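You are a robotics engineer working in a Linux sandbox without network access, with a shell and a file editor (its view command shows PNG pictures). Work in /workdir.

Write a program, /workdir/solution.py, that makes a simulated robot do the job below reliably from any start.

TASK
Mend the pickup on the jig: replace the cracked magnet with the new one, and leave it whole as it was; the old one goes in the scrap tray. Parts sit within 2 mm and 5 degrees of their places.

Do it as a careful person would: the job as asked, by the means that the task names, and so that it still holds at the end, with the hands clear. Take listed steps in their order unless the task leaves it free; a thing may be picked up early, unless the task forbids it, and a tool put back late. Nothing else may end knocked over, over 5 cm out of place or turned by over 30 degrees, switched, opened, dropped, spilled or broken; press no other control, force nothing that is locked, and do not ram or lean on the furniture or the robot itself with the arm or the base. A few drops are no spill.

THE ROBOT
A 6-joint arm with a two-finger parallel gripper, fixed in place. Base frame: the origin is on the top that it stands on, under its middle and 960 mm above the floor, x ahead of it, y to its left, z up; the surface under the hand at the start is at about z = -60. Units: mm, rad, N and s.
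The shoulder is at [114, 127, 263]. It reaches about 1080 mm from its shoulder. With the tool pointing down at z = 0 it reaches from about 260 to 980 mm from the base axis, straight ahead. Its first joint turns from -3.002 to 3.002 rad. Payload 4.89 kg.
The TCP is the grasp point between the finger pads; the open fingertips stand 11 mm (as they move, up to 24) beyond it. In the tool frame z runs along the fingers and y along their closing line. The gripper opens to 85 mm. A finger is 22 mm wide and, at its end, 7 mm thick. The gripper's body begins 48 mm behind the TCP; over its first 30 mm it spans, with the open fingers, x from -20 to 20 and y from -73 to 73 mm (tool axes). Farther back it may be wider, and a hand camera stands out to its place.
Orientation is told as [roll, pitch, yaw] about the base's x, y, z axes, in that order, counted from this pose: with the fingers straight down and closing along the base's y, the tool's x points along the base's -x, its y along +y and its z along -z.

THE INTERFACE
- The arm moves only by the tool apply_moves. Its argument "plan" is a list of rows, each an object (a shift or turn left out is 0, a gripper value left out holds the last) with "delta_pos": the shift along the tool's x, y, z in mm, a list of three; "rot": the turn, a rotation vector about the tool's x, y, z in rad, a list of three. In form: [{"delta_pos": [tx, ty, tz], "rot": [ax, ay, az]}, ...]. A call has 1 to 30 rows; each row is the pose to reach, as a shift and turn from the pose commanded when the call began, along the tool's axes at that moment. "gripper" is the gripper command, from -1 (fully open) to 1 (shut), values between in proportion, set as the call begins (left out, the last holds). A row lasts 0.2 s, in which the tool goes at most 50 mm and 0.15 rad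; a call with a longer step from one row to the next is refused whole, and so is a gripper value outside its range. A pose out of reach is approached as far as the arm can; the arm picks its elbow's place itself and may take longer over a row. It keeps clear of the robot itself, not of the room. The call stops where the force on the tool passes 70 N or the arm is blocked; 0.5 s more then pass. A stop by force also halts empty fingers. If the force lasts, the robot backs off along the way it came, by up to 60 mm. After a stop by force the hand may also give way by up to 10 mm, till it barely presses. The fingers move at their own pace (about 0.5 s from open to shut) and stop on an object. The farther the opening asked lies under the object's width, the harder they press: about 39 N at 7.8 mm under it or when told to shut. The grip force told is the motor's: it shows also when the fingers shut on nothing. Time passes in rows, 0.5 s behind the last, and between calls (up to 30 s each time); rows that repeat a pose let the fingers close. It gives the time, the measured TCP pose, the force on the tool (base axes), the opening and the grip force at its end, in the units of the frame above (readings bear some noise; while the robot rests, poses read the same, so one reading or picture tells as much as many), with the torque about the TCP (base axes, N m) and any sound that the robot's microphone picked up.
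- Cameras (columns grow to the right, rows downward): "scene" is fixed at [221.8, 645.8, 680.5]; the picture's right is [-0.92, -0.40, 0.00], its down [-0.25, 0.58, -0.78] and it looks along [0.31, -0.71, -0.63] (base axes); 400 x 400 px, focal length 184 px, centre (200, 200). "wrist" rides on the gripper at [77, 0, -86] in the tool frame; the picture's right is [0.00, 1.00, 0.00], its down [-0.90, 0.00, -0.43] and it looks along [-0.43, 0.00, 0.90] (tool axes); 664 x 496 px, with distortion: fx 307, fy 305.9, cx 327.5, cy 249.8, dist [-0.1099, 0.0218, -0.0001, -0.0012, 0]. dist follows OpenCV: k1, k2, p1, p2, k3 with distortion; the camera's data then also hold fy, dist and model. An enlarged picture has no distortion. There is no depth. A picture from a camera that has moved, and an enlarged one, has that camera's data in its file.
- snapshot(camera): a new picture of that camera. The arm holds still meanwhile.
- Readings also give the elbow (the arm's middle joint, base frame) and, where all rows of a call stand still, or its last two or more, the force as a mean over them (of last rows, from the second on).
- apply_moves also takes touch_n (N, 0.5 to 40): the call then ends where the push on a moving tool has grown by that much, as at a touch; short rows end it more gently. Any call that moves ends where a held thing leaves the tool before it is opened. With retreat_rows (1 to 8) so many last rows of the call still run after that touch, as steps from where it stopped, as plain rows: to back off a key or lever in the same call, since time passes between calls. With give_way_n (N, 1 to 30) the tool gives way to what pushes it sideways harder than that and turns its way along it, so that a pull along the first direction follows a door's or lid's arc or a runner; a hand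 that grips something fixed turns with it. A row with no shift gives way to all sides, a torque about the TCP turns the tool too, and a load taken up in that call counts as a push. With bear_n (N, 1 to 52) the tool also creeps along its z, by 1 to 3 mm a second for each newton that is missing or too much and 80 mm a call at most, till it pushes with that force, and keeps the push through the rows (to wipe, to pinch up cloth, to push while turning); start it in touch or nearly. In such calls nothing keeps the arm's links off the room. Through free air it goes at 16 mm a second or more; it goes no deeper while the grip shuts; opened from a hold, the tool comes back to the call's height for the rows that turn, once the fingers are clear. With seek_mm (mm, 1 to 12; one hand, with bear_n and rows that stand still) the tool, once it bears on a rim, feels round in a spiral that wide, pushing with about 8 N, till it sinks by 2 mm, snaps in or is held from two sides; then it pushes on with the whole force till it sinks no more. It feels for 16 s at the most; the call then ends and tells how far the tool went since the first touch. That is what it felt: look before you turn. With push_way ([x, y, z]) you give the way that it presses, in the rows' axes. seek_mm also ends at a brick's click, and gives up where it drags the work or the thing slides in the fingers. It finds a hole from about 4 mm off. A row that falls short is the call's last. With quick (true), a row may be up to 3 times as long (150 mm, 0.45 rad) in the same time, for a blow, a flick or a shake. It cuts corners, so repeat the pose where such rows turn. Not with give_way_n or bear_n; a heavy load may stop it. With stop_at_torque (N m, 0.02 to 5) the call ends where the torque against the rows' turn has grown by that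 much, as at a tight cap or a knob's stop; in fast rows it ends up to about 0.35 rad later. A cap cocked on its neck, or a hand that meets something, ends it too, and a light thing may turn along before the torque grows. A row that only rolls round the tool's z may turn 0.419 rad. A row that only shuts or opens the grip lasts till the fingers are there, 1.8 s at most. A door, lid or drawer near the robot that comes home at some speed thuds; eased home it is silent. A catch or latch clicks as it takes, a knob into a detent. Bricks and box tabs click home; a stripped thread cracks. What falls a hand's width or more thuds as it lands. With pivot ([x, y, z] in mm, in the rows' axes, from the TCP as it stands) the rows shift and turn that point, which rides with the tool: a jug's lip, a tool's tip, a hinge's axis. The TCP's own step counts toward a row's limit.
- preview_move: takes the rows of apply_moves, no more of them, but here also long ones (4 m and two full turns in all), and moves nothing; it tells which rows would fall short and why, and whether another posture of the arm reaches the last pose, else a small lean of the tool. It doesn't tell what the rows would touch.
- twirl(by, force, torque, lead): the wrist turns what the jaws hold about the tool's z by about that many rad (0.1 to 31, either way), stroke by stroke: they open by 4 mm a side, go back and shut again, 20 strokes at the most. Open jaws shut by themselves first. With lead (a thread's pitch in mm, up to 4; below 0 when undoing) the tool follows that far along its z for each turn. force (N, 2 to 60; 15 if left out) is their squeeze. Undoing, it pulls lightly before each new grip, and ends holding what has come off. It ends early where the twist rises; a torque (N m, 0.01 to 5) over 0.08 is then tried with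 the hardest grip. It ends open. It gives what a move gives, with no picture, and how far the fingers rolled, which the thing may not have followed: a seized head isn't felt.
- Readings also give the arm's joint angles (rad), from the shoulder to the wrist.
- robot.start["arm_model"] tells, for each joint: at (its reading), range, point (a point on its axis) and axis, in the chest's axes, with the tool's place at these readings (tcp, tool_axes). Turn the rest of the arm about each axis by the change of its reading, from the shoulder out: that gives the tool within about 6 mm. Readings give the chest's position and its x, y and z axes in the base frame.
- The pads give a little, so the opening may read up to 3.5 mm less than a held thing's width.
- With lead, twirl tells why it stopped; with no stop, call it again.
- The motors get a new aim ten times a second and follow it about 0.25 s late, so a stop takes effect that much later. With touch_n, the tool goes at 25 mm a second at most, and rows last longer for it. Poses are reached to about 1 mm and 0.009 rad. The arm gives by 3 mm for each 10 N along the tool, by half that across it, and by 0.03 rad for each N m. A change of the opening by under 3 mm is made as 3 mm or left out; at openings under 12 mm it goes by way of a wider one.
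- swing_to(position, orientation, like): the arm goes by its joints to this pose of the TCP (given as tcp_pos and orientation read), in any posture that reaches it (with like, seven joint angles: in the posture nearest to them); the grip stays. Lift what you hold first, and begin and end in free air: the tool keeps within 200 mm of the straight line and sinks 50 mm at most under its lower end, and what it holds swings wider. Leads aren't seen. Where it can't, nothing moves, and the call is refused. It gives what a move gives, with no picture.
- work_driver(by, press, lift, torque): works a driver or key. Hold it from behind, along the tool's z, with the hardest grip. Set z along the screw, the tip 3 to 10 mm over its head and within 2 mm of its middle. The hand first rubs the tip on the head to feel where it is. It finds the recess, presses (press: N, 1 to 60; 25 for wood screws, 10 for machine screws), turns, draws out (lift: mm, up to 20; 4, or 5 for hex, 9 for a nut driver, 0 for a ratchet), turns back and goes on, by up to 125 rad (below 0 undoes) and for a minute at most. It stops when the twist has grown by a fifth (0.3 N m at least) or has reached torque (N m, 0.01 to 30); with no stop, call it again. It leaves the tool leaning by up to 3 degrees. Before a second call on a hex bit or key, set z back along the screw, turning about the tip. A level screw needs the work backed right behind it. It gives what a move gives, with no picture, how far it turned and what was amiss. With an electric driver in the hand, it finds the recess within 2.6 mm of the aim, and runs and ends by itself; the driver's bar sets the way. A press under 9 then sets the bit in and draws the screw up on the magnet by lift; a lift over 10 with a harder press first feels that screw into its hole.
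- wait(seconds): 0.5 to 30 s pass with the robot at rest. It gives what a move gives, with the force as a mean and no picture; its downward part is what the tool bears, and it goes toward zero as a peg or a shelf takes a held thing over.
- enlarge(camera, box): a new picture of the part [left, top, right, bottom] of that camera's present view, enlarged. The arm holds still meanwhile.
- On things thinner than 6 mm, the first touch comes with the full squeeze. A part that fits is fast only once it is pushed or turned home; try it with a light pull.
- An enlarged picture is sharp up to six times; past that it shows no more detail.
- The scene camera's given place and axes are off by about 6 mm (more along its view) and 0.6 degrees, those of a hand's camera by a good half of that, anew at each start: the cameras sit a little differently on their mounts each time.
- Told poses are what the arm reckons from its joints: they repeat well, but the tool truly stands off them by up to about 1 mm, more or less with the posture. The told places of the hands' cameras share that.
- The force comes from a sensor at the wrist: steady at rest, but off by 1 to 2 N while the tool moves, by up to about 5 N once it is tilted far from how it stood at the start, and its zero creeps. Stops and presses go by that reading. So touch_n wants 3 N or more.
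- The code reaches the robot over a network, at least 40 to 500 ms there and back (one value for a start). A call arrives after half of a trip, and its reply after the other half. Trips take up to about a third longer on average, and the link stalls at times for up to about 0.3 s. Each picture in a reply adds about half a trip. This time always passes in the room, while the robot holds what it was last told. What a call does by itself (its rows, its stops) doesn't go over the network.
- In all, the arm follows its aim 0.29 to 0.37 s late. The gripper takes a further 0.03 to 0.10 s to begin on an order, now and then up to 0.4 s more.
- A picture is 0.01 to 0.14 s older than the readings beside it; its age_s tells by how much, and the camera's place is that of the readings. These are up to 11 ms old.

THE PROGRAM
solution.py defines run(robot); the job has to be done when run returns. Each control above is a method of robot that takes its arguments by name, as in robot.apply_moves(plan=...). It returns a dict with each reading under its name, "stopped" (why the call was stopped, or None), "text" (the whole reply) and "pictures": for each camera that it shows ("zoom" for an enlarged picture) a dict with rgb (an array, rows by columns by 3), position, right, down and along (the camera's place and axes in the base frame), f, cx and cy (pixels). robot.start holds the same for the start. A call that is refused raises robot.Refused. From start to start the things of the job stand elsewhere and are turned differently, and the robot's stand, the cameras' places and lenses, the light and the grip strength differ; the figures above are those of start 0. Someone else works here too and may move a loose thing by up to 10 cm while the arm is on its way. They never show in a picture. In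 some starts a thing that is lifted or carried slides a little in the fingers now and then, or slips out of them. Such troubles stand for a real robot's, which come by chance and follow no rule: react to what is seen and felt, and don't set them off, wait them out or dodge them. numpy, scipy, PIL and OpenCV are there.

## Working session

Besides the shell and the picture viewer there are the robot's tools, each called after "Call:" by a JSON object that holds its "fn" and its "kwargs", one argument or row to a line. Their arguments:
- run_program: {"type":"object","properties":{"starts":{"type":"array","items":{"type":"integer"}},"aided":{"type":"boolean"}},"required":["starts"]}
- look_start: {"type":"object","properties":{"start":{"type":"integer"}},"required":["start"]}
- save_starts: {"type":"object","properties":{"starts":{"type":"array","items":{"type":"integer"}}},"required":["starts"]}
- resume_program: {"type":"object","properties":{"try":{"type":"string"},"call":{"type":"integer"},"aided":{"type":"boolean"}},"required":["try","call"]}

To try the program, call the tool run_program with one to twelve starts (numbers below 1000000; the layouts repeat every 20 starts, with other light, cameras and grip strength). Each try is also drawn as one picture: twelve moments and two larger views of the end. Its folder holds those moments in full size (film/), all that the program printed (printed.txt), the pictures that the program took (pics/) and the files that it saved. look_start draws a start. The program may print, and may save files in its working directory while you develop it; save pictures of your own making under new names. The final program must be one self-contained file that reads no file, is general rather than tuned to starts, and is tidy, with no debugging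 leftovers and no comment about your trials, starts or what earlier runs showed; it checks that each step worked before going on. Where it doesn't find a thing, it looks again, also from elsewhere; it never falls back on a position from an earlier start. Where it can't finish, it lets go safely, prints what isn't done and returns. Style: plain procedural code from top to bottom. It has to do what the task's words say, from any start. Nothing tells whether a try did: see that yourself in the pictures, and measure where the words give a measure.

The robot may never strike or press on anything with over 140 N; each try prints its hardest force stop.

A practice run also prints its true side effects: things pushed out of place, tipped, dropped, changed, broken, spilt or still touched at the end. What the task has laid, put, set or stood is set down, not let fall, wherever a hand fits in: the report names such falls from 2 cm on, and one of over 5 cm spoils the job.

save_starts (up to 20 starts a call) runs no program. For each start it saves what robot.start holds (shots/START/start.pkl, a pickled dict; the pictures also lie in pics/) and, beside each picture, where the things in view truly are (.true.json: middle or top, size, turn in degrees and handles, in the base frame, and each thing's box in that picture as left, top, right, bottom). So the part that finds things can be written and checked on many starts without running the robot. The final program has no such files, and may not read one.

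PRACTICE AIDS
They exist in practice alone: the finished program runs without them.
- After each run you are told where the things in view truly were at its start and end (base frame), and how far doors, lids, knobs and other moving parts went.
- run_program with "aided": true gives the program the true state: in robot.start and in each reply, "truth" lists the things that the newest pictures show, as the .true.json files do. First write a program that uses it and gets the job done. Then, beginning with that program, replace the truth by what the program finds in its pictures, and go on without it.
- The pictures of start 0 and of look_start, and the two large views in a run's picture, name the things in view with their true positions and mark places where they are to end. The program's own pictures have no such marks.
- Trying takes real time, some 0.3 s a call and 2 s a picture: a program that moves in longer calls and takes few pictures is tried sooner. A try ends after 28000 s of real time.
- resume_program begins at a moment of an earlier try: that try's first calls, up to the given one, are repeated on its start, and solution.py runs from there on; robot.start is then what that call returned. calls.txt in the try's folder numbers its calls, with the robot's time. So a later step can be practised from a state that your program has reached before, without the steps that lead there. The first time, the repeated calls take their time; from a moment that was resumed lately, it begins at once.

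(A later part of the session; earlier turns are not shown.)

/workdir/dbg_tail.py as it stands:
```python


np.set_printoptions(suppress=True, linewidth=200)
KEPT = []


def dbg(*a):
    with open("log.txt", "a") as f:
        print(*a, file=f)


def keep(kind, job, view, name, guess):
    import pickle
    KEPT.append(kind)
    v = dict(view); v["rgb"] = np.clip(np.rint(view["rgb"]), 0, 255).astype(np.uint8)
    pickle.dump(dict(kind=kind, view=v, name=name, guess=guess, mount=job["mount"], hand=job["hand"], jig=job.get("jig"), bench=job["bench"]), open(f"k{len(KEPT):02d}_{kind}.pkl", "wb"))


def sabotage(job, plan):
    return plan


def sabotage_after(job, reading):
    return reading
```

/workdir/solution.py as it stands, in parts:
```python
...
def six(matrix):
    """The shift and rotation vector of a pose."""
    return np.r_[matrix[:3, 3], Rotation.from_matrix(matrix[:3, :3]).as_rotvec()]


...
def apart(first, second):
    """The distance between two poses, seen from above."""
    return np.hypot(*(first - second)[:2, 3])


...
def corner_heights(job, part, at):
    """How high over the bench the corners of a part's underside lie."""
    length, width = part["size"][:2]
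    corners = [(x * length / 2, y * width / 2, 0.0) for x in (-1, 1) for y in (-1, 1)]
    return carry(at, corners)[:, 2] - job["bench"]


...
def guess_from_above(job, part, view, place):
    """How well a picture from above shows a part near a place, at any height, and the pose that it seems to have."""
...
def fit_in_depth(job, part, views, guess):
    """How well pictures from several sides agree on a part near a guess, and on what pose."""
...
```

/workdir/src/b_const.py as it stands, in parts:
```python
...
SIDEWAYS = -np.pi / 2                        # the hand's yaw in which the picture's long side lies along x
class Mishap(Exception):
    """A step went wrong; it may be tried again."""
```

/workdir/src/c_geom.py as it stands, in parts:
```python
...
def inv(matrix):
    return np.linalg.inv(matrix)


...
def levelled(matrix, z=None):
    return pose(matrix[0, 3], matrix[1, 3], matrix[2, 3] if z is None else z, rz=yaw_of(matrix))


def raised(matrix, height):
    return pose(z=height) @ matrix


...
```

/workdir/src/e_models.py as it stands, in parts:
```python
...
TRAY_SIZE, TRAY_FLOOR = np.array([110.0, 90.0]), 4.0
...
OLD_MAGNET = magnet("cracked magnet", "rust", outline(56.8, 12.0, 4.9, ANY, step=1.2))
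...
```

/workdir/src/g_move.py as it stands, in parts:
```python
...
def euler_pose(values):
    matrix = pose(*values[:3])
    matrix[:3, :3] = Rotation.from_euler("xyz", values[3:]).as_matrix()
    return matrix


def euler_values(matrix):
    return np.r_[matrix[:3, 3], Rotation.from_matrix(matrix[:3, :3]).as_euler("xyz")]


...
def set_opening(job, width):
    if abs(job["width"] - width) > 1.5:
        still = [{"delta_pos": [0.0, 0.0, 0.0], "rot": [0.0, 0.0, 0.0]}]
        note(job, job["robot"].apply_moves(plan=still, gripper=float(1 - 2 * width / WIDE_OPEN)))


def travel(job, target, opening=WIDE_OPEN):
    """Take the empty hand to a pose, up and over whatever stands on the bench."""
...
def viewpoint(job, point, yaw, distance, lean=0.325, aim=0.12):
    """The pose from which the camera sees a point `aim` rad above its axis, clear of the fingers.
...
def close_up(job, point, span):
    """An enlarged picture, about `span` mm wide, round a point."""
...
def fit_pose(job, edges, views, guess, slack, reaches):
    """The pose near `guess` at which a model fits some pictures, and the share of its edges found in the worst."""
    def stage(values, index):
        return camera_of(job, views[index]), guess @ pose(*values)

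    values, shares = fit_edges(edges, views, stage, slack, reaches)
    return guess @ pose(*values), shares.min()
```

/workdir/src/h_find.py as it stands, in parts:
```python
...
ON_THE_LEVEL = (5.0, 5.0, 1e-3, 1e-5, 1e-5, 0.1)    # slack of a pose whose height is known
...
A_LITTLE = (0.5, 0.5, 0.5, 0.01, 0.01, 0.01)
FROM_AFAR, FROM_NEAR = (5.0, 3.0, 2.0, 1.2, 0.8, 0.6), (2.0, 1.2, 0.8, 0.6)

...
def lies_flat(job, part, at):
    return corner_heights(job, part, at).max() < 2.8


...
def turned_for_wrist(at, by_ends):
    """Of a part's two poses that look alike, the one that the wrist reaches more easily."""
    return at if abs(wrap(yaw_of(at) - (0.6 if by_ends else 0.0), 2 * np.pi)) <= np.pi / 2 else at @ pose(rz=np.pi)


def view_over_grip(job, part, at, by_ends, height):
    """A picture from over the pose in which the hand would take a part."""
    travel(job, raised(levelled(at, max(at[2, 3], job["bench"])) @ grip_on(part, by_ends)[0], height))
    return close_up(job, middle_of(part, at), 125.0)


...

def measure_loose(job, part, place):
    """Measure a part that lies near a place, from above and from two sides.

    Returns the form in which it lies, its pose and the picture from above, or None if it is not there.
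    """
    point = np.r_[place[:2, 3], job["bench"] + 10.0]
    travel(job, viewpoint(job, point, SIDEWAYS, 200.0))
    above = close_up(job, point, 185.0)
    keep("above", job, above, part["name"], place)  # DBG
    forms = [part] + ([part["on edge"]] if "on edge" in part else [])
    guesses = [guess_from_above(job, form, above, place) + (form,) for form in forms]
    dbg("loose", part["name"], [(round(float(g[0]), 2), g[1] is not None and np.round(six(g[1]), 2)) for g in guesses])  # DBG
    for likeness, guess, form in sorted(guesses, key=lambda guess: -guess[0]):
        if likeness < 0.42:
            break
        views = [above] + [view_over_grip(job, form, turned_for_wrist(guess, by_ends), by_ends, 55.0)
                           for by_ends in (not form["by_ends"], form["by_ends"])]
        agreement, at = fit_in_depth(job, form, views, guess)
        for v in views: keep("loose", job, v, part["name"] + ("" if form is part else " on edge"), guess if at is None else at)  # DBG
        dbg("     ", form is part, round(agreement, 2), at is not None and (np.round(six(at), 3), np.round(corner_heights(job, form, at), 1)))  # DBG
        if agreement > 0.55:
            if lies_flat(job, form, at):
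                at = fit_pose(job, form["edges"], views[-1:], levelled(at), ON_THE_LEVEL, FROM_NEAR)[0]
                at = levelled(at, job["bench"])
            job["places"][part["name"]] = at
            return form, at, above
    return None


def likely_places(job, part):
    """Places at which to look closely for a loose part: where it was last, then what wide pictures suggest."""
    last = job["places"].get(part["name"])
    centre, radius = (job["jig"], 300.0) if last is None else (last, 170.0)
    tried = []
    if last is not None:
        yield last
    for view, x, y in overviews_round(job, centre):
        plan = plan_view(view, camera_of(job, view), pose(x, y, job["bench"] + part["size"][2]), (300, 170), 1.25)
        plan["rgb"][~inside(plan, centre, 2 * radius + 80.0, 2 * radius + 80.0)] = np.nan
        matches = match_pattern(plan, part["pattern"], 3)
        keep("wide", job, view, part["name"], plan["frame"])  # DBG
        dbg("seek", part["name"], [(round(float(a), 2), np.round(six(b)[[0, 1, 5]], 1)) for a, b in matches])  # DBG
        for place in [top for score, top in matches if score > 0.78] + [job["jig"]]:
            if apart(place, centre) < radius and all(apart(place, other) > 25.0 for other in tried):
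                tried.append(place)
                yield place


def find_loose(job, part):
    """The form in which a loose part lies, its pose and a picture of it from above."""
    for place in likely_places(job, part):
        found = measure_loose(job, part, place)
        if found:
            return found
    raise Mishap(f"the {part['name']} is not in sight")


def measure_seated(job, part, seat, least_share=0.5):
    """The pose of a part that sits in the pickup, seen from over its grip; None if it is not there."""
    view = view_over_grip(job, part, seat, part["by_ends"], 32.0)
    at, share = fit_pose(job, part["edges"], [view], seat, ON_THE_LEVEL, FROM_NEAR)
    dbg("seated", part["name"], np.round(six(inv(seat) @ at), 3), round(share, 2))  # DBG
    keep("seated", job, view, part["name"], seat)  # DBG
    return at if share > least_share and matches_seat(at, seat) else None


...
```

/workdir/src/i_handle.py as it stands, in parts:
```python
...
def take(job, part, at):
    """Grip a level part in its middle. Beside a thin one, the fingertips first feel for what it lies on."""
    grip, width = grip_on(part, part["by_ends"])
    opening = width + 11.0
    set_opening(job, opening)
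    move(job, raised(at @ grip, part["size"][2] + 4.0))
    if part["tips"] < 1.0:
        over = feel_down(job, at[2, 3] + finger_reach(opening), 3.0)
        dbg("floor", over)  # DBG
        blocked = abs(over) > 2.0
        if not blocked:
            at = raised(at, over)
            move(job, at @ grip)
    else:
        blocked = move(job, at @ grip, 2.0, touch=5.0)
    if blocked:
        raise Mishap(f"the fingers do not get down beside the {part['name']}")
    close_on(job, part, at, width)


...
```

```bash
        if dropped or abs(job["force"] @ direction) > 9.0:
            dbg("slid in", reach, dropped, job["force"])  # DBG
            move(job, pose(*((job["hand"] - job["aim"])[:3, 3] @ direction * direction)) @ job["aim"])
            return dropped
    move(job, start, 1.0)
    return False


def hop_in(job, lowest):
    """Try places round a part that has caught, without dragging it, until the hand gets down to `lowest`."""
    start = raised(job["aim"], 2.0)
    rings = [(radius, 2 * np.pi * (k / count + 0.25)) for radius, count in ((0.8, 4), (1.5, 8), (2.3, 12))
             for k in range(count)]
    for radius, angle in rings:
        go_to_height(job, start[2, 3], 2.0)
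        move(job, pose(radius * np.cos(angle), radius * np.sin(angle)) @ start)
        if not go_to_height(job, lowest - 2.5, 1.0, touch=4.5) or job["hand"][2, 3] < lowest:
            dbg("hopped in", radius, round(angle, 2))  # DBG
            return True
        dbg("hop", radius, round(angle, 2), round(job["hand"][2, 3] - lowest, 2))  # DBG
    return False


def lower_into(job, seat):
    """Lower the held part into its seat by touch; where it catches, feel round for the way on."""
    part = job["held"]["part"]
    hand = seat @ inv(job["held"]["pose"])
    home, deepest = hand[2, 3], hand[2, 3] - 6.0
    move(job, raised(hand, job["aim"][2, 3] - home))
    go_to_height(job, home + part["rim"] + 3.0, 3.0, touch=4.0)
    for _ in range(6):
        go_to_height(job, deepest, 1.0, touch=4.5)
        height = job["hand"][2, 3] - home
        dbg("lower", round(height, 2), np.round(six(inv(seat) @ job["hand"] @ job["held"]["pose"]), 3))  # DBG
        lowest, way = next((catch for catch in part["catches"] if height > catch[0]), (None, None))
        if way is None or height > part["rim"] + 3.0:
            break
        if not (hop_in(job, home + lowest) if way == "round" else slide_in(job, seat[:3, int(way == "across")])):
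            break
    if job["hand"][2, 3] - home > part["catches"][0][0]:
        raise Mishap(f"the {part['name']} does not go into its seat")
    go_to_height(job, deepest, 1.0, touch=11.0)
    dbg("pushed", round(job["hand"][2, 3] - home, 2))  # DBG


def feel_top(job, part, at):
    """How much higher than in its seat a part's top stands, felt with the shut fingers from close over it."""
    set_opening(job, 0.0)
    heights = []
    for along in part["probes"]:
        turn = SIDEWAYS if part["by_ends"] else 0.0
        top = at @ pose(along, 0.0, part["size"][2] + finger_reach(0.0), rz=turn)
        move(job, raised(top, 6.0))
        heights.append(feel_down(job, top[2, 3], 4.0))
        shift(job, 6.0, 3.0)
    dbg("top", part["name"], np.round(heights, 2))  # DBG
    return max(heights)


def is_seated(job, part):
    """Whether a part is seen in its seat, and felt to be down in it."""
    at = measure_seated(job, part, job["seats"][part["name"]])
    return at is not None and -2.0 < feel_top(job, part, at) < part["proud"]


def install(job, part, seat):
    """Put a loose part into its seat."""
    job["tried"].add(part["name"])
    fetch_over(job, part, seat)
    lower_into(job, seat)
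    release(job)
    if not is_seated(job, part):
        raise Mishap(f"the {part['name']} does not sit as it should")
P
cat > src/j_steps.py <<'P'
# ---------------------------------------------------------------- the steps of the job

def find_pickup(job):
    calibrate(job, find_jig(job))


def find_spare_and_tray(job):
    """Make sure of the new magnet and the tray before anything is taken apart."""
    find_loose(job, NEW_MAGNET)
    find_tray(job)


def take_off(job, part, guess):
    """Lift a part off the pickup, note its seat and park it. If it has slipped before, it may lie elsewhere."""
    name = part["name"]
    map_bench(job)
    at = measure_seated(job, part, job["seats"].get(name, guess))
    if at is not None:
        job["seats"].setdefault(name, at)
        take(job, part, at)
        lift(job)
        park(job)
    elif name in job["seats"]:
        lay_out(job, part)
    else:
        raise Mishap(f"the {name} is not in the pickup")


def take_cover_off(job):
    take_off(job, COVER, job["jig"] @ pose(z=PLATE_TOP))


def take_coil_off(job, coil):
    """The brightness of the coils' tops tells which row of pins each of them sits on."""
    if "rows" not in job:
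        rows = [job["jig"] @ pose(0.0, y, SPACER_TOP) for y in (-COIL_ROW, COIL_ROW)]
        view = view_over_grip(job, coil, job["jig"] @ pose(z=SPACER_TOP), True, 32.0)
        light = [np.nanmedian(patch_tones(view, camera_of(job, view), row, 11.0, np.arange(-20, 21), (-5, 5))[0])
                 for row in rows]
        job["rows"] = {BLACK_COIL["name"]: rows[np.argmin(light)], CREAM_COIL["name"]: rows[np.argmax(light)]}
    take_off(job, coil, job["rows"][coil["name"]])


def find_slot(job):
    """Measure the magnet's seat between the spacers."""
    view = view_over_grip(job, NEW_MAGNET, job["jig"] @ pose(z=PLATE_TOP), False, 32.0)
    jig, share = fit_pose(job, SPACER_EDGES, [view], job["jig"], ON_THE_LEVEL, FROM_NEAR)
    dbg("spacers", np.round(six(inv(job["jig"]) @ jig), 3), share)  # DBG
    if share < 0.5:
        raise Mishap("the spacers are not in sight")
    job["seats"][NEW_MAGNET["name"]] = jig @ pose(z=PLATE_TOP)


def lies_in_tray(job):
    """Whether the cracked magnet is seen down in the tray."""
    tray = find_tray(job)
    found = measure_loose(job, OLD_MAGNET, tray)
    if not found:
        return False
    form, at, _ = found
    return (np.abs((inv(tray) @ at)[:2, 3]) < TRAY_SIZE / 2 - 4.0).all() and corner_heights(job, form, at).max() < 18.0


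def scrap_old_magnet(job):
    """Put the cracked magnet in the tray, from its seat or from where it has slipped to, unless it is there."""
    touched = OLD_MAGNET["name"] in job["places"]
    if touched and lies_in_tray(job):
        return
    map_bench(job)
    tray, slot = find_tray(job), job["seats"][NEW_MAGNET["name"]]
    in_slot = NEW_MAGNET["name"] not in job["tried"] and measure_seated(job, OLD_MAGNET, slot, 0.45) is not None
    take(job, OLD_MAGNET, slot if in_slot or not touched else lay_out(job, OLD_MAGNET))
    lift(job)
    set_down(job, tray @ pose(z=TRAY_FLOOR))
    if not lies_in_tray(job):
        raise Mishap("the cracked magnet does not lie in the tray")


def put_in(job, part):
    """Put a part into its seat, unless an earlier attempt has left it there."""
    if part["name"] not in job["tried"] or not is_seated(job, part):
        map_bench(job)
        install(job, part, job["seats"][part["name"]])


def gather_coils(job):
    """Ease the coils together on their pins so that the cover fits; returns the cover's seat, centred on them."""
    seat, coils = job["seats"][COVER["name"]], (BLACK_COIL, CREAM_COIL)
    opening, together = 48.0, 2 * COIL_ROW + COIL["size"][1]
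    hand = levelled(seat, job["bench"] + COIL_TOP - 5.0 + finger_reach(opening))
    travel(job, raised(hand, 14.0), opening)
    if not move(job, hand, 2.0, touch=5.0):
        set_opening(job, together)
        dbg("gathered", job["width"], job["force"])  # DBG
        set_opening(job, opening)
    view = view_over_grip(job, COVER, seat, False, 32.0)
    offsets = []
    for coil in coils:
        at, share = fit_pose(job, POLE_EDGES, [view], job["seats"][coil["name"]], ON_THE_LEVEL, FROM_NEAR)
        dbg("coil", np.round(six(inv(seat) @ at), 3), round(share, 2))  # DBG
        if share < 0.5 or not matches_seat(at, job["seats"][coil["name"]]):
            put_in(job, coil)
            raise Mishap(f"the {coil['name']} was not seen in its seat")
        offsets.append((inv(seat) @ at)[1, 3])
    return seat @ pose(y=np.clip(np.mean(offsets), -0.6, 0.6))


def put_cover_on(job):
    """Lower the cover over the coils, and press on its top until it clicks and stands as high as at first."""
    seat = job["seats"][COVER["name"]]
    if COVER["name"] not in job["tried"] or not is_seated(job, COVER):
        map_bench(job)
        if COVER["name"] in job["tried"]:
            lay_out(job, COVER)
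        install(job, COVER, gather_coils(job))
    for force in (28.0, 38.0):
        shift(job, -25.0, 1.0, touch=force)
        snapped = job["snapped"]
        dbg("press", snapped, job["force"])  # DBG
        shift(job, 6.0, 3.0)
        if feel_top(job, COVER, seat) < (0.9 if snapped else 0.5):
            return
    take(job, COVER, seat)
    raise Mishap("the cover does not click on")


def let_go(job):
    """After a mishap, set down whatever is still held and draw the hand up."""
    for attempt in range(5):
        try:
            if job["held"] and attempt < 3:
                lift(job)
                park(job)
            elif job["held"]:
                shift(job, -CARRY_HEIGHT - 10.0, 2.0, touch=4.0)
                release(job)
            set_opening(job, max(job["width"], 12.0))
            go_to_height(job, max(job["aim"][2, 3], job["bench"] + CLEAR_HEIGHT), 10.0)
            return
        except (Mishap, job["robot"].Refused) as mishap:
            print(f"While letting go: {mishap}.")


def run(robot):
    job = {"robot": robot, "held": None, "bench": BENCH_GUESS, "mount": np.eye(4), "places": {}, "seats": {},
           "tried": set(), "bad spots": [], "lens": as_view(robot.start["pictures"]["wrist"])}
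    note(job, robot.start)
    job["aim"], job["camera"] = job["hand"], inv(job["hand"]) @ job["lens"]["told"]
    steps = [("find the pickup", find_pickup, ()),
             ("find the new magnet and the tray", find_spare_and_tray, ()),
             ("take the cover off", take_cover_off, ()),
             ("take the cream coil off", take_coil_off, (CREAM_COIL,)),
             ("take the black coil off", take_coil_off, (BLACK_COIL,)),
             ("measure the magnet's seat", find_slot, ()),
             ("put the cracked magnet in the scrap tray", scrap_old_magnet, ()),
             ("put the new magnet in", put_in, (NEW_MAGNET,)),
             ("put the black coil back", put_in, (BLACK_COIL,)),
             ("put the cream coil back", put_in, (CREAM_COIL,)),
             ("click the cover on", put_cover_on, ()),
             ("see that the cracked magnet is still in the tray", scrap_old_magnet, ())]
    for number, (label, step, arguments) in enumerate(steps):
        for _ in range(6):
            try:
                dbg("=====", label)  # DBG
                step(job, *arguments)
                break
            except (Mishap, robot.Refused) as mishap:
                print(f"Trying to {label}: {mishap}.")
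                dbg("!!!!!", mishap)  # DBG
                let_go(job)
        else:
            print("Not done: " + "; ".join(left[0] for left in steps[number:]) + ".")
            return
    travel(job, raised(levelled(job["jig"]), 220.0))
    print("Done: the new magnet is in the closed pickup and the cracked one is in the scrap tray.")
P
cat >> dbg_tail.py <<'P'


def sabotage(job, plan):
    return plan


def sabotage_after(job, reading):
    return reading
P
./build.sh && python3 -c "import solution" && wc -l solution.py && python3 -m pyflakes solution.py 2>&1 | head
```

```text
1219 solution.py
python3.13: No module named pyflakes
```

```bash
cd /workdir && cat > t2.py <<'P'
import sys,glob,pickle,time,numpy as np,multiprocessing as mp,cv2
cv2.setNumThreads(1)
import solution as S
P={p['name']:p for p in S.PARTS}
def load(f):
    k=pickle.load(open(f,'rb')); k['view']['rgb']=k['view']['rgb'].astype(np.float32); return k
def one(fs):
    ks=[load(f) for f in fs]; k=ks[0]; job={'mount':k['mount'],'bench':k['bench']}
    part=P[k['name'].replace(' on edge','')]; t=time.time()
    out=f"{fs[0][5:-10]} {k['name']:10s} old={np.round(S.six(k['guess'])[[0,1,2,5]],1)}"
    for form in [part]+([part['on edge']] if 'on edge' in part else []):
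        l,g=S.guess_from_above(job,form,k['view'],k['guess'])
        out+=f" | {l:.2f}"
        if l>0.3:
            a,at=S.fit_in_depth(job,form,[q['view'] for q in ks],g)
            out+=f" ag {a:.2f} "+('' if at is None else f"d={S.apart(at,k['guess']):.1f} h={np.round(S.corner_heights(job,form,at)[[0,1,2,3]],1)}")
    return out+f" {time.time()-t:.1f}s"
if __name__=='__main__':
    T=[]
    for d in sys.argv[1:]:
        fs=sorted(glob.glob(d+'/k*_loose.pkl')); T+=[fs[i:i+3] for i in range(0,len(fs)-2,3)]
    with mp.Pool() as p:
        for o in p.imap(one,T): print(o)
P
nproc; OMP_NUM_THREADS=1 python3 t2.py runs/017_start{10,17,3,9} 2>&1 | cut -c1-200
```

```text
2
017_start10/k01 new magnet old=[570.1 297.8 -59.3   0.8] | 0.99 ag 0.91 d=0.0 h=[0.7 0.3 1.  0.6] | 0.36 ag 0.48 d=5.3 h=[-2.4  2.4 -1.9  2.9] 4.6s
017_start10/k04 new magnet old=[570.3 297.7 -60.    0.8] | 0.99 ag 0.80 d=0.0 h=[-0.1 -0.4  0.3 -0.1] | 0.36 ag 0.50 d=5.6 h=[-1.7  3.2 -1.5  3.4] 6.0s
017_start10/k16 new magnet old=[570.4 297.6 -60.4   0.8] | 1.00 ag 0.81 d=0.0 h=[-0.4 -0.8 -0.1 -0.6] | 0.36 ag 0.50 d=5.5 h=[-2.3  2.6 -2.2  2.7] 5.7s
017_start10/k23 new magnet old=[437.8 101.5 -59.5  -0. ] | 0.97 ag 0.77 d=0.0 h=[0.5 0.1 0.7 0.3] | 0.35 ag 0.46 d=5.9 h=[-2.1  2.7 -1.7  3.2] 6.5s
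017_start10/k26 new magnet old=[638.7  22.5 -61.8  -0. ] | 0.38 ag 0.35 d=50.7 h=[32.6 28.9 33.6 29.9] | 0.25 3.7s
017_start10/k29 new magnet old=[437.8 101.2 -60.1  -0. ] | 0.97 ag 0.74 d=0.0 h=[-0.1 -0.5  0.1 -0.3] | 0.35 ag 0.47 d=5.4 h=[-2.3  2.6 -2.1  2.8] 6.5s
017_start10/k33 new magnet old=[438.  101.2 -60.1  -0. ] | 0.98 ag 0.78 d=0.0 h=[ 0.  -0.5  0.1 -0.4] | 0.35 ag 0.49 d=5.5 h=[-2.1  2.9 -2.   2.9] 5.1s
017_start10/k36 new magnet old=[639.3  23.9 -59.9  -0. ] | 0.38 ag 0.35 d=49.2 h=[32.4 28.4 33.8 29.8] | 0.28 5.6s
017_start10/k39 new magnet old=[438.  101.  -60.2  -0. ] | 0.97 ag 0.92 d=0.0 h=[-0.2 -0.7 -0.  -0.5] | 0.35 ag 0.65 d=5.9 h=[-1.2  3.8 -1.   4. ] 4.5s
017_start17/k01 new magnet old=[685.2 124.  -55.    1.1] | 0.99 ag 0.92 d=0.0 h=[9.6 6.7 3.5 0.6] | 0.58 ag 0.42 d=40.7 h=[ 1.6  2.2 11.3 11.8] 4.5s
017_start17/k13 new magnet old=[685.2 123.9 -55.2   1.1] | 0.99 ag 0.91 d=0.2 h=[8.8 5.8 3.8 0.8] | 0.32 ag 0.35 d=35.4 h=[ 9.1 10.   9.  10. ] 3.7s
017_start17/k16 new magnet old=[685.2 124.3 -55.2   1.1] | 0.99 ag 0.93 d=0.0 h=[9.4 6.4 3.4 0.3] | 0.36 ag 0.41 d=37.2 h=[8.4 9.3 8.5 9.4] 4.5s
017_start17/k19 new magnet old=[767.6 168.5 -54.2   0. ] | 0.38 ag 0.56 d=44.5 h=[16.4 16.4 16.4 16.4] | 0.62 ag 0.66 d=43.0 h=[10.2 10.  10.1  9.9] 6.6s
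017_start17/k22 new magnet old=[685.6 124.2 -56.1   1.1] | 0.99 ag 0.95 d=0.0 h=[7.8 5.3 2.7 0.2] | 0.47 ag 0.35 d=70.2 h=[1.1 3.  0.6 2.5] 4.5s
017_start17/k25 new magnet old=[790.6 -78.2 -65.1  -0. ] | 0.37 ag 0.43 d=52.8 h=[35.  36.  35.  36.1] | 0.27 5.7s
017_start17/k29 new magnet old=[685.2 124.4 -55.1   1.1] | 0.99 ag 0.93 d=0.0 h=[9.5 6.5 3.5 0.5] | 0.32 ag 0.36 d=39.1 h=[10.1  9.5 10.2  9.6] 4.9s
017_start17/k33 new magnet old=[672.9 130.6 -59.8   1.2] | 1.00 ag 0.94 d=0.0 h=[0.6 0.3 0.4 0.1] | 0.35 ag 0.37 d=51.4 h=[ 7.8  7.6 10.9 10.8] 5.1s
017_start17/k36 new magnet old=[636.1 153.5 -60.3   0. ] | 1.00 ag 0.77 d=0.0 h=[ 0.1 -0.2 -0.1 -0.4] | 0.36 ag 0.45 d=5.0 h=[6.4 4.7 4.4 2.7] 6.5s
017_start17/k39 new magnet old=[636.3 153.7 -59.6   0. ] | 1.00 ag 0.81 d=0.0 h=[0.8 0.5 0.6 0.2] | 0.36 ag 0.45 d=5.1 h=[7.  5.3 5.3 3.6] 6.4s
017_start3/k01 new magnet old=[618.6  92.7 -52.3   0.5] | 0.92 ag 0.98 d=0.0 h=[13.5 14.9  0.1  1.6] | 0.65 ag 0.40 d=37.3 h=[ 8.2 11.2  8.9 11.9] 5.0s
017_start3/k13 new magnet old=[618.5  92.7 -52.4   0.5] | 0.92 ag 0.98 d=0.0 h=[13.3 14.7  0.   1.4] | 0.31 ag 0.40 d=33.5 h=[8.5 8.6 9.1 9.3] 3.6s
017_start3/k16 new magnet old=[507.6  50.4 -59.8  -0. ] | 1.00 ag 0.87 d=0.0 h=[ 0.2 -0.2  0.2 -0.2] | 0.52 ag 0.66 d=60.4 h=[ 8.5 11.2  7.9 10.6] 5.0s
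017_start3/k23 black coil old=[412.  -13.6 -60.2  -0. ] | 1.00 ag 1.00 d=0.0 h=[-0.6 -0.4 -0.5 -0.3] 1.3s
017_start3/k30 cream coil old=[554.7 165.5 -60.2  -0. ] | 1.00 ag 1.00 d=0.0 h=[-0.7 -0.7 -0.1 -0.1] 1.5s
017_start3/k37 cover      old=[790.4 122.2 -60.1  -0. ] | 1.00 ag 1.00 d=0.0 h=[-0.  -0.7  0.1 -0.6] 1.7s
017_start9/k01 new magnet old=[602.5 253.7 -59.7  -0.7] | 1.00 ag 0.78 d=0.0 h=[ 0.1 -0.   0.4  0.3] | 0.33 ag 0.46 d=3.3 h=[2.5 2.5 3.9 4. ] 6.5s
017_start9/k13 black coil old=[573.8  64.6 -59.6  -0. ] | 0.92 ag 1.00 d=0.0 h=[ 0.8  0.9 -0.2 -0.1] 1.5s
017_start9/k16 black coil old=[573.5  65.  -59.2  -0. ] | 0.91 ag 1.00 d=0.0 h=[0.3 0.8 0.6 1. ] 1.5s
017_start9/k20 black coil old=[527.   -4.4 -59.1   0.3] | 0.91 ag 1.00 d=0.0 h=[0.8 1.2 0.3 0.7] 1.4s
017_start9/k23 black coil old=[572.7  64.  -59.4  -0. ] | 0.92 ag 1.00 d=0.0 h=[0.8 0.8 0.2 0.2] 1.4s
017_start9/k30 new magnet old=[602.6 253.7 -59.5  -0.7] | 1.00 ag 0.92 d=0.0 h=[0.6 0.5 0.4 0.3] | 0.36 ag 0.45 d=2.5 h=[7.5 5.8 7.3 5.7] 5.1s
017_start9/k37 black coil old=[573.4  64.8 -59.2  -0. ] | 0.92 ag 1.00 d=0.0 h=[1.1 1.3 0.1 0.4] 1.5s
017_start9/k44 cream coil old=[573.7 102.8 -59.3  -0. ] | 1.00 ag 1.00 d=0.0 h=[0.6 1.1 0.2 0.6] 2.1s
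017_start9/k51 cover      old=[528.6 162.4 -60.1  -0. ] | 0.99 ag 1.00 d=0.0 h=[ 0.2  0.1 -0.5 -0.6] 1.9s
```

```bash
cd /workdir && python3 - <<'P'
s=open('src/g_move.py').read()
s=''.join(l for l in s.splitlines(True) if 'sabotage' not in l)
open('src/g_move.py','w').write(s)

s=open('src/h_find.py').read()
a=s.index('def measure_loose'); b=s.index('def likely_places')
s=s[:a]+'''def measure_loose(job, part, place):
    """Measure a part that may lie near a place, from above and from two sides.

    Returns how sure the find is (0 to 1), the form in which the part lies, its pose and the picture from above.
    """
    point = np.r_[place[:2, 3], job["bench"] + 10.0]
    travel(job, viewpoint(job, point, SIDEWAYS, 200.0))
    above = close_up(job, point, 185.0)
    keep("above", job, above, part["name"], place)  # DBG
    forms = [part] + ([part["on edge"]] if "on edge" in part else [])
    guesses = [guess_from_above(job, form, above, place) + (form,) for form in forms]
    dbg("loose", part["name"], [(round(float(g[0]), 2), g[1] is not None and np.round(six(g[1]), 2)) for g in guesses])  # DBG
    best = 0.0, part, None, above
    for likeness, guess, form in sorted(guesses, key=lambda guess: -guess[0]):
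        if likeness < 0.5 or best[0] > SURE:
            break
        views = [above] + [view_over_grip(job, form, turned_for_wrist(guess, by_ends), by_ends, 55.0)
                           for by_ends in (not form["by_ends"], form["by_ends"])]
        agreement, at = fit_in_depth(job, form, views, guess)
        for v in views: keep("loose", job, v, part["name"] + ("" if form is part else " on edge"), guess if at is None else at)  # DBG
        dbg("     ", form is part, round(agreement, 2), at is not None and (np.round(six(at), 3), np.round(corner_heights(job, form, at), 1)))  # DBG
        if likeness * agreement > best[0]:
            if lies_flat(job, form, at):
                at = fit_pose(job, form["edges"], views[-1:], levelled(at), ON_THE_LEVEL, FROM_NEAR)[0]
                at = levelled(at, job["bench"])
            best = likeness * agreement, form, at, above
    return best


'''+s[b:]
a=s.index('def find_loose'); b=s.index('def measure_seated')
s=s[:a]+'''def find_loose(job, part):
    """The form in which a loose part lies, its pose and a picture of it from above."""
    finds = []
    for place in likely_places(job, part):
        finds.append(measure_loose(job, part, place))
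        if finds[-1][0] > SURE:
            break
    sureness, form, at, view = max(finds, key=lambda find: find[0], default=(0.0, None, None, None))
    if sureness < (LIKELY if form is part else SURE):
        raise Mishap(f"the {part['name']} is not in sight")
    job["places"][part["name"]] = at
    return form, at, view


'''+s[b:]
s=s.replace('''FROM_AFAR, FROM_NEAR =''','''SURE, LIKELY = 0.6, 0.33                            # how well the pictures must bear out a find
FROM_AFAR, FROM_NEAR =''')
open('src/h_find.py','w').write(s)

s=open('src/i_handle.py').read()
s=s.replace('''    opening = width + 11.0
    set_opening(job, opening)
''','''    opening = width + 11.0
    if apart(job["aim"], at) > 15.0:
        travel(job, raised(at @ grip, 50.0), opening)
    set_opening(job, opening)
''')
open('src/i_handle.py','w').write(s)

s=open('src/j_steps.py').read()
s=s.replace('''    found = measure_loose(job, OLD_MAGNET, tray)
    if not found:
        return False
    form, at, _ = found
    return (np.abs((inv(tray) @ at)[:2, 3]) < TRAY_SIZE / 2 - 4.0).all() and corner_heights(job, form, at).max() < 18.0
''','''    sureness, form, at, _ = measure_loose(job, OLD_MAGNET, tray)
    return (sureness > LIKELY and corner_heights(job, form, at).max() < 18.0
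            and (np.abs((inv(tray) @ at)[:2, 3]) < TRAY_SIZE / 2 - 4.0).all())
''')
open('src/j_steps.py','w').write(s)

s=open('dbg_tail.py').read()
s=s[:s.index('def sabotage(')]
s+='''DROP_RATE = 0.0
_move, DROPS = move, {}


def move(job, target, step=40.0, touch=None):
    robot, held = job["robot"], job["held"]
    if DROP_RATE and "truth" in robot.start and held and not touch and step > 4.0:
        if "rng" not in DROPS:
            DROPS["rng"] = np.random.default_rng(int(np.asarray(robot.start["pictures"]["wrist"]["rgb"]).sum()) % 100000)
        rng, name = DROPS["rng"], held["part"]["name"]
        key = name, name in job["tried"]
        far = apart(job["aim"], target)
        if key not in DROPS and rng.random() < DROP_RATE * (1.0 if far > 10 else 0.3):
            DROPS[key] = True
            a, b = euler_values(job["aim"]), euler_values(target)
            f = rng.uniform(0.0, 1.0)
            if far > 10:
                reach = min(1.0, 60.0 / far)
                f = f * reach if apart(job["aim"], job["jig"]) < apart(target, job["jig"]) else 1 - f * reach
            _move(job, euler_pose(a + (b - a) * f), step)
            dbg("DROP", name, np.round(six(inv(job["jig"]) @ job["hand"] @ held["pose"]), 2))
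            still = [{"delta_pos": [0.0, 0.0, 0.0], "rot": [0.0, 0.0, 0.0]}]
            robot.apply_moves(plan=still * 3, gripper=float(1 - 2 * (held["width"] + 8) / 85))
            robot.apply_moves(plan=[{"delta_pos": [0.0, 0.0, 0.0], "rot": [0.0, 0.0, 0.0]}])
            job["width"] = held["width"] + 8
            job["held"] = None
            job["places"][name] = levelled(job["hand"] @ held["pose"], job["bench"])
            raise Mishap(f"the {name} was let fall for the test")
    return _move(job, target, step, touch)
'''
open('dbg_tail.py','w').write(s)
P
./build.sh && python3 -c "import solution"
```

```text
(no output)
```

Call:
{"fn": "run_program", "kwargs": {
  "starts": [13,14,15,16,17,3]
}}

```text
start 13: the program ran to its end; ended at 758 s after 315 calls; force stops 0; side effects: none; picture: runs/018_start13/film.png
truly, at the start (base frame, mm): pickup cover middle [655.0, 110.0, -30.0], turned 180.0 degrees; hum scrap top [498.0, 158.0, -56.0], turned 166.0 degrees; maple offcut middle [460.0, -170.0, -50.0], turned 180.0 degrees; sponge middle [640.0, -150.0, -44.0]; open tin of wax middle [580.0, -290.0, -52.0], turned 180.0 degrees; masking tape middle [460.0, -390.0, -47.0], turned 180.0 degrees; pickup chart middle [755.0, -18.0, -32.0], turned 180.0 degrees; scrap tray middle [498.0, 158.0, -46.0], turned 166.0 degrees; rewound cream pickup middle [801.0, -163.0, -51.0], turned 174.0 degrees
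truly, at the end (base frame, mm): new magnet middle [777.0, 95.0, -57.0], turned -125.0 degrees; black coil middle [656.0, 197.0, -54.0], turned 180.0 degrees; cream coil middle [656.0, 165.0, -54.0], turned -180.0 degrees; pickup cover middle [594.0, 33.0, -51.0], turned 180.0 degrees; cracked magnet middle [499.0, 158.0, -53.0], turned 166.0 degrees; hum scrap top [498.0, 158.0, -56.0], turned 166.0 degrees; pickup chart middle [755.0, -18.0, -32.0], turned 180.0 degrees; scrap tray middle [498.0, 158.0, -46.0], turned 166.0 degrees; magnet rest middle [805.0, 150.0, -53.0], turned 180.0 degrees; sponge middle [640.0, -150.0, -44.0]; rewound cream pickup middle [801.0, -163.0, -51.0], turned 174.0 degrees; maple offcut middle [460.0, -170.0, -50.0], turned 180.0 degrees
truly, parts that move: tone knob turns from 0 (shut) to 280 (open) degrees: 140 at the start, 140 to 140 on the way, 140 at the end; volume knob turns from 0 (shut) to 280 (open) degrees: 140 at the start, 140 to 140 on the way, 140 at the end
Trying to put the cracked magnet in the scrap tray: the cracked magnet does not lie in the tray.
Trying to put the cracked magnet in the scrap tray: the cracked magnet is not in sight.
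Trying to put the cracked magnet in the scrap tray: the cracked magnet is not in sight.
Trying to put the cracked magnet in the scrap tray: the cracked magnet is not in sight.
Trying to put the cracked magnet in the scrap tray: the cracked magnet is not in sight.
Trying to put the cracked magnet in the scrap tray: the cracked magnet is not in sight.
Not done: put the cracked magnet in the scrap tray; put the new magnet in; put the black coil back; put the cream coil back; click the cover on; see that the cracked magnet is still in the tray.

start 14: the program ran to its end; ended at 1352 s after 529 calls; force stops 0; side effects: none; picture: runs/018_start14/film.png
truly, at the start (base frame, mm): new magnet middle [869.0, 153.0, -57.0], turned 101.0 degrees; pickup cover middle [655.0, 60.0, -30.0], turned 180.0 degrees; hum scrap top [492.0, 53.0, -56.0], turned 178.0 degrees; scrap tray middle [492.0, 53.0, -46.0], turned 178.0 degrees; magnet rest middle [805.0, 100.0, -53.0], turned 180.0 degrees; pickup chart middle [755.0, -69.0, -32.0], turned 180.0 degrees; sponge middle [640.0, -200.0, -44.0]
truly, at the end (base frame, mm): new magnet middle [869.0, 153.0, -57.0], turned 101.0 degrees; black coil middle [793.0, 58.0, -54.0], turned -180.0 degrees; cream coil middle [654.0, 115.0, -54.0], turned 180.0 degrees; pickup cover middle [608.0, -15.0, -51.0], turned -180.0 degrees; cracked magnet middle [493.0, 54.0, -53.0], turned -180.0 degrees; hum scrap top [492.0, 53.0, -56.0], turned 178.0 degrees; scrap tray middle [492.0, 53.0, -46.0], turned 178.0 degrees; maple offcut middle [460.0, -220.0, -50.0], turned 180.0 degrees; sponge middle [640.0, -200.0, -44.0]; pickup chart middle [755.0, -69.0, -32.0], turned 180.0 degrees; magnet rest middle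 [805.0, 100.0, -53.0], turned 180.0 degrees
truly, parts that move: tone knob turns from 0 (shut) to 280 (open) degrees: 140 at the start, 140 to 140 on the way, 140 at the end; volume knob turns from 0 (shut) to 280 (open) degrees: 140 at the start, 140 to 140 on the way, 140 at the end
Trying to put the cracked magnet in the scrap tray: the cracked magnet does not lie in the tray.
Trying to put the cracked magnet in the scrap tray: the cracked magnet does not lie in the tray.
Trying to put the cracked magnet in the scrap tray: the cracked magnet does not lie in the tray.
Trying to put the cracked magnet in the scrap tray: the cracked magnet is not in sight.
Trying to put the cracked magnet in the scrap tray: the cracked magnet does not lie in the tray.
Trying to put the cracked magnet in the scrap tray: the cracked magnet does not lie in the tray.
Not done: put the cracked magnet in the scrap tray; put the new magnet in; put the black coil back; put the cream coil back; click the cover on; see that the cracked magnet is still in the tray.

start 15: the program ran to its end; ended at 1156 s after 543 calls; force stops 0; side effects: none; picture: runs/018_start15/film.png
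truly, at the start (base frame, mm): new magnet middle [613.0, 194.0, -57.0], turned -70.0 degrees; pickup cover middle [555.0, 110.0, -30.0], turned 180.0 degrees; hum scrap top [372.0, 66.0, -56.0], turned 173.0 degrees; maple offcut middle [360.0, -170.0, -50.0], turned 180.0 degrees; sponge middle [540.0, -150.0, -44.0]; open tin of wax middle [480.0, -290.0, -52.0], turned 180.0 degrees; scrap tray middle [372.0, 66.0, -46.0], turned 173.0 degrees; masking tape middle [360.0, -390.0, -47.0], turned 180.0 degrees; pickup chart middle [655.0, -18.0, -32.0], turned 180.0 degrees; rewound cream pickup middle [701.0, -163.0, -51.0], turned 174.0 degrees
truly, at the end (base frame, mm): new magnet middle [613.0, 194.0, -57.0], turned -70.0 degrees; black coil middle [693.0, 104.0, -54.0], turned -180.0 degrees; cream coil middle [532.0, 165.0, -54.0], turned -180.0 degrees; pickup cover middle [508.0, 35.0, -51.0], turned 180.0 degrees; cracked magnet middle [371.0, 67.0, -53.0], turned 173.0 degrees; hum scrap top [372.0, 66.0, -56.0], turned 173.0 degrees; scrap tray middle [372.0, 66.0, -46.0], turned 173.0 degrees; maple offcut middle [360.0, -170.0, -50.0], turned 180.0 degrees; sponge middle [540.0, -150.0, -44.0]; pickup chart middle [655.0, -18.0, -32.0], turned 180.0 degrees; magnet rest middle [705.0, 150.0, -53.0], turned 180.0 degrees; rewound cream pickup middle [701.0, -163.0, -51.0], turned 174.0 degrees
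truly, parts that move: tone knob turns from 0 (shut) to 280 (open) degrees: 140 at the start, 140 to 140 on the way, 140 at the end; volume knob turns from 0 (shut) to 280 (open) degrees: 140 at the start, 140 to 140 on the way, 140 at the end
Trying to put the cracked magnet in the scrap tray: the cracked magnet does not lie in the tray.
Trying to put the cracked magnet in the scrap tray: the cracked magnet does not lie in the tray.
Trying to put the cracked magnet in the scrap tray: the cracked magnet is not in sight.
Trying to put the cracked magnet in the scrap tray: the cracked magnet does not lie in the tray.
Trying to put the cracked magnet in the scrap tray: the cracked magnet does not lie in the tray.
Trying to put the cracked magnet in the scrap tray: the cracked magnet does not lie in the tray.
Not done: put the cracked magnet in the scrap tray; put the new magnet in; put the black coil back; put the cream coil back; click the cover on; see that the cracked magnet is still in the tray.

start 16: the program ran to its end; ended at 1025 s after 525 calls; force stops 0; side effects: none; picture: runs/018_start16/film.png
truly, at the start (base frame, mm): new magnet middle [627.0, 207.0, -57.0], turned 167.0 degrees; pickup cover middle [705.0, 110.0, -30.0], turned 180.0 degrees; hum scrap top [487.0, -4.0, -56.0], turned -145.0 degrees; scrap tray middle [487.0, -4.0, -46.0], turned -145.0 degrees; maple offcut middle [510.0, -170.0, -50.0], turned 180.0 degrees; sponge middle [690.0, -150.0, -44.0]; open tin of wax middle [630.0, -290.0, -52.0], turned 180.0 degrees; pickup chart middle [805.0, -18.0, -32.0], turned 180.0 degrees; masking tape middle [510.0, -390.0, -47.0], turned 180.0 degrees
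truly, at the end (base frame, mm): new magnet middle [627.0, 207.0, -57.0], turned 167.0 degrees; black coil middle [568.0, 109.0, -54.0], turned 180.0 degrees; cream coil middle [710.0, 165.0, -54.0], turned -180.0 degrees; pickup cover middle [643.0, 32.0, -51.0], turned 180.0 degrees; cracked magnet middle [525.0, 8.0, -53.0], turned 146.0 degrees; hum scrap top [490.0, -4.0, -56.0], turned -145.0 degrees; scrap tray middle [490.0, -4.0, -46.0], turned -145.0 degrees; maple offcut middle [510.0, -170.0, -50.0], turned 180.0 degrees; sponge middle [690.0, -150.0, -44.0]; pickup chart middle [805.0, -18.0, -32.0], turned 180.0 degrees; open tin of wax middle [630.0, -290.0, -52.0], turned 180.0 degrees; magnet rest middle [855.0, 150.0, -53.0], turned 180.0 degrees; rewound cream pickup middle [851.0, -163.0, -51.0], turned 174.0 degrees; masking tape middle [510.0, -390.0, -47.0], turned 180.0 degrees
truly, parts that move: tone knob turns from 0 (shut) to 280 (open) degrees: 140 at the start, 140 to 140 on the way, 140 at the end; volume knob turns from 0 (shut) to 280 (open) degrees: 140 at the start, 140 to 140 on the way, 140 at the end
Trying to put the cracked magnet in the scrap tray: the cracked magnet left the fingers.
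Trying to put the cracked magnet in the scrap tray: the fingers find no room beside the cracked magnet.
Trying to put the cracked magnet in the scrap tray: the fingers find no room beside the cracked magnet.
Trying to put the cracked magnet in the scrap tray: the fingers find no room beside the cracked magnet.
Trying to put the cracked magnet in the scrap tray: the fingers find no room beside the cracked magnet.
Trying to put the cracked magnet in the scrap tray: the fingers find no room beside the cracked magnet.
Not done: put the cracked magnet in the scrap tray; put the new magnet in; put the black coil back; put the cream coil back; click the cover on; see that the cracked magnet is still in the tray.

start 17: the program ran to its end; ended at 885 s after 353 calls; force stops 3, the hardest at 70 N; side effects: none; picture: runs/018_start17/film.png
truly, at the start (base frame, mm): new magnet middle [685.0, 125.0, -54.0], turned -116.0 degrees; pickup cover middle [755.0, 110.0, -30.0], turned 180.0 degrees; hum scrap top [497.0, 141.0, -56.0], turned -178.0 degrees; scrap tray middle [497.0, 141.0, -46.0], turned -178.0 degrees; maple offcut middle [560.0, -170.0, -50.0], turned 180.0 degrees; sponge middle [740.0, -150.0, -44.0]; pickup chart middle [855.0, -19.0, -32.0], turned 180.0 degrees
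truly, at the end (base frame, mm): new magnet middle [685.0, 125.0, -54.0], turned -116.0 degrees; black coil middle [667.0, 182.0, -54.0], turned 180.0 degrees; cream coil middle [775.0, 165.0, -54.0], turned 180.0 degrees; pickup cover middle [693.0, 32.0, -51.0], turned -180.0 degrees; cracked magnet middle [496.0, 139.0, -53.0], turned 180.0 degrees; hum scrap top [497.0, 141.0, -56.0], turned -178.0 degrees; scrap tray middle [497.0, 141.0, -46.0], turned -178.0 degrees; maple offcut middle [560.0, -170.0, -50.0], turned 180.0 degrees; sponge middle [740.0, -150.0, -44.0]; pickup chart middle [855.0, -19.0, -32.0], turned 180.0 degrees; magnet rest middle [905.0, 150.0, -53.0], turned 180.0 degrees
truly, parts that move: tone knob turns from 0 (shut) to 280 (open) degrees: 140 at the start, 140 to 140 on the way, 140 at the end; volume knob turns from 0 (shut) to 280 (open) degrees: 140 at the start, 140 to 140 on the way, 140 at the end; top tool cabinet drawer slides from 0 (shut) to 375 (open) mm: 0 at the start, 0 to 0 on the way, 0 at the end; second tool cabinet drawer slides from 0 (shut) to 375 (open) mm: 0 at the start, 0 to 0 on the way, 0 at the end; third tool cabinet drawer slides from 0 (shut) to 375 (open) mm: 0 at the start, 0 to 0 on the way, 0 at the end
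Trying to put the cracked magnet in the scrap tray: the cracked magnet does not lie in the tray.
Trying to put the cracked magnet in the scrap tray: the arm stopped short: stopped in row 3: the force on the tool passed its limit at 70 N (the readings are from after the stop); the commanded pose is now the measured one.
Trying to put the cracked magnet in the scrap tray: the cracked magnet is not in sight.
Trying to put the cracked magnet in the scrap tray: the arm stopped short: stopped in row 3: the force on the tool passed its limit at 70 N (the readings are from after the stop); the commanded pose is now the measured one.
Trying to put the cracked magnet in the scrap tray: the arm stopped short: stopped in row 3: the force on the tool passed its limit at 70 N (the readings are from after the stop); the commanded pose is now the measured one.
Trying to put the cracked magnet in the scrap tray: the cracked magnet does not lie in the tray.
Not done: put the cracked magnet in the scrap tray; put the new magnet in; put the black coil back; put the cream coil back; click the cover on; see that the cracked magnet is still in the tray.

start 3: the program ran to its end; ended at 1079 s after 468 calls; force stops 0; side effects: none; picture: runs/018_start3/film.png
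truly, at the start (base frame, mm): new magnet middle [619.0, 92.0, -50.0], turned 32.0 degrees; pickup cover middle [555.0, 110.0, -30.0], turned 180.0 degrees; hum scrap top [390.0, 99.0, -56.0], turned -166.0 degrees; scrap tray middle [390.0, 99.0, -46.0], turned -166.0 degrees; magnet rest middle [705.0, 150.0, -53.0], turned 180.0 degrees; pickup chart middle [655.0, -18.0, -32.0], turned 180.0 degrees
truly, at the end (base frame, mm): new magnet middle [619.0, 92.0, -50.0], turned 32.0 degrees; black coil middle [555.0, 197.0, -54.0], turned -180.0 degrees; cream coil middle [555.0, 165.0, -54.0], turned -179.0 degrees; pickup cover middle [508.0, 33.0, -51.0], turned 180.0 degrees; cracked magnet middle [389.0, 99.0, -53.0], turned -166.0 degrees; hum scrap top [390.0, 99.0, -56.0], turned -166.0 degrees; scrap tray middle [390.0, 99.0, -46.0], turned -166.0 degrees; pickup chart middle [655.0, -18.0, -32.0], turned 180.0 degrees; sponge middle [540.0, -150.0, -44.0]; magnet rest middle [705.0, 150.0, -53.0], turned 180.0 degrees; maple offcut middle [360.0, -170.0, -50.0], turned 180.0 degrees; rewound cream pickup middle [701.0, -163.0, -51.0], turned 174.0 degrees
truly, parts that move: tone knob turns from 0 (shut) to 280 (open) degrees: 140 at the start, 140 to 140 on the way, 140 at the end; volume knob turns from 0 (shut) to 280 (open) degrees: 140 at the start, 140 to 140 on the way, 140 at the end; pickup switch turns from -24 (shut) to 24 (open) degrees: 0 at the start, 0 to 0 on the way, 0 at the end
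Trying to put the cracked magnet in the scrap tray: the cracked magnet does not lie in the tray.
Trying to put the cracked magnet in the scrap tray: the cracked magnet does not lie in the tray.
Trying to put the cracked magnet in the scrap tray: the fingers did not get hold of the cracked magnet.
Trying to put the cracked magnet in the scrap tray: the fingers did not get hold of the cracked magnet.
Trying to put the cracked magnet in the scrap tray: the cracked magnet does not lie in the tray.
Trying to put the cracked magnet in the scrap tray: the cracked magnet does not lie in the tray.
Not done: put the cracked magnet in the scrap tray; put the new magnet in; put the black coil back; put the cream coil back; click the cover on; see that the cracked magnet is still in the tray.
```

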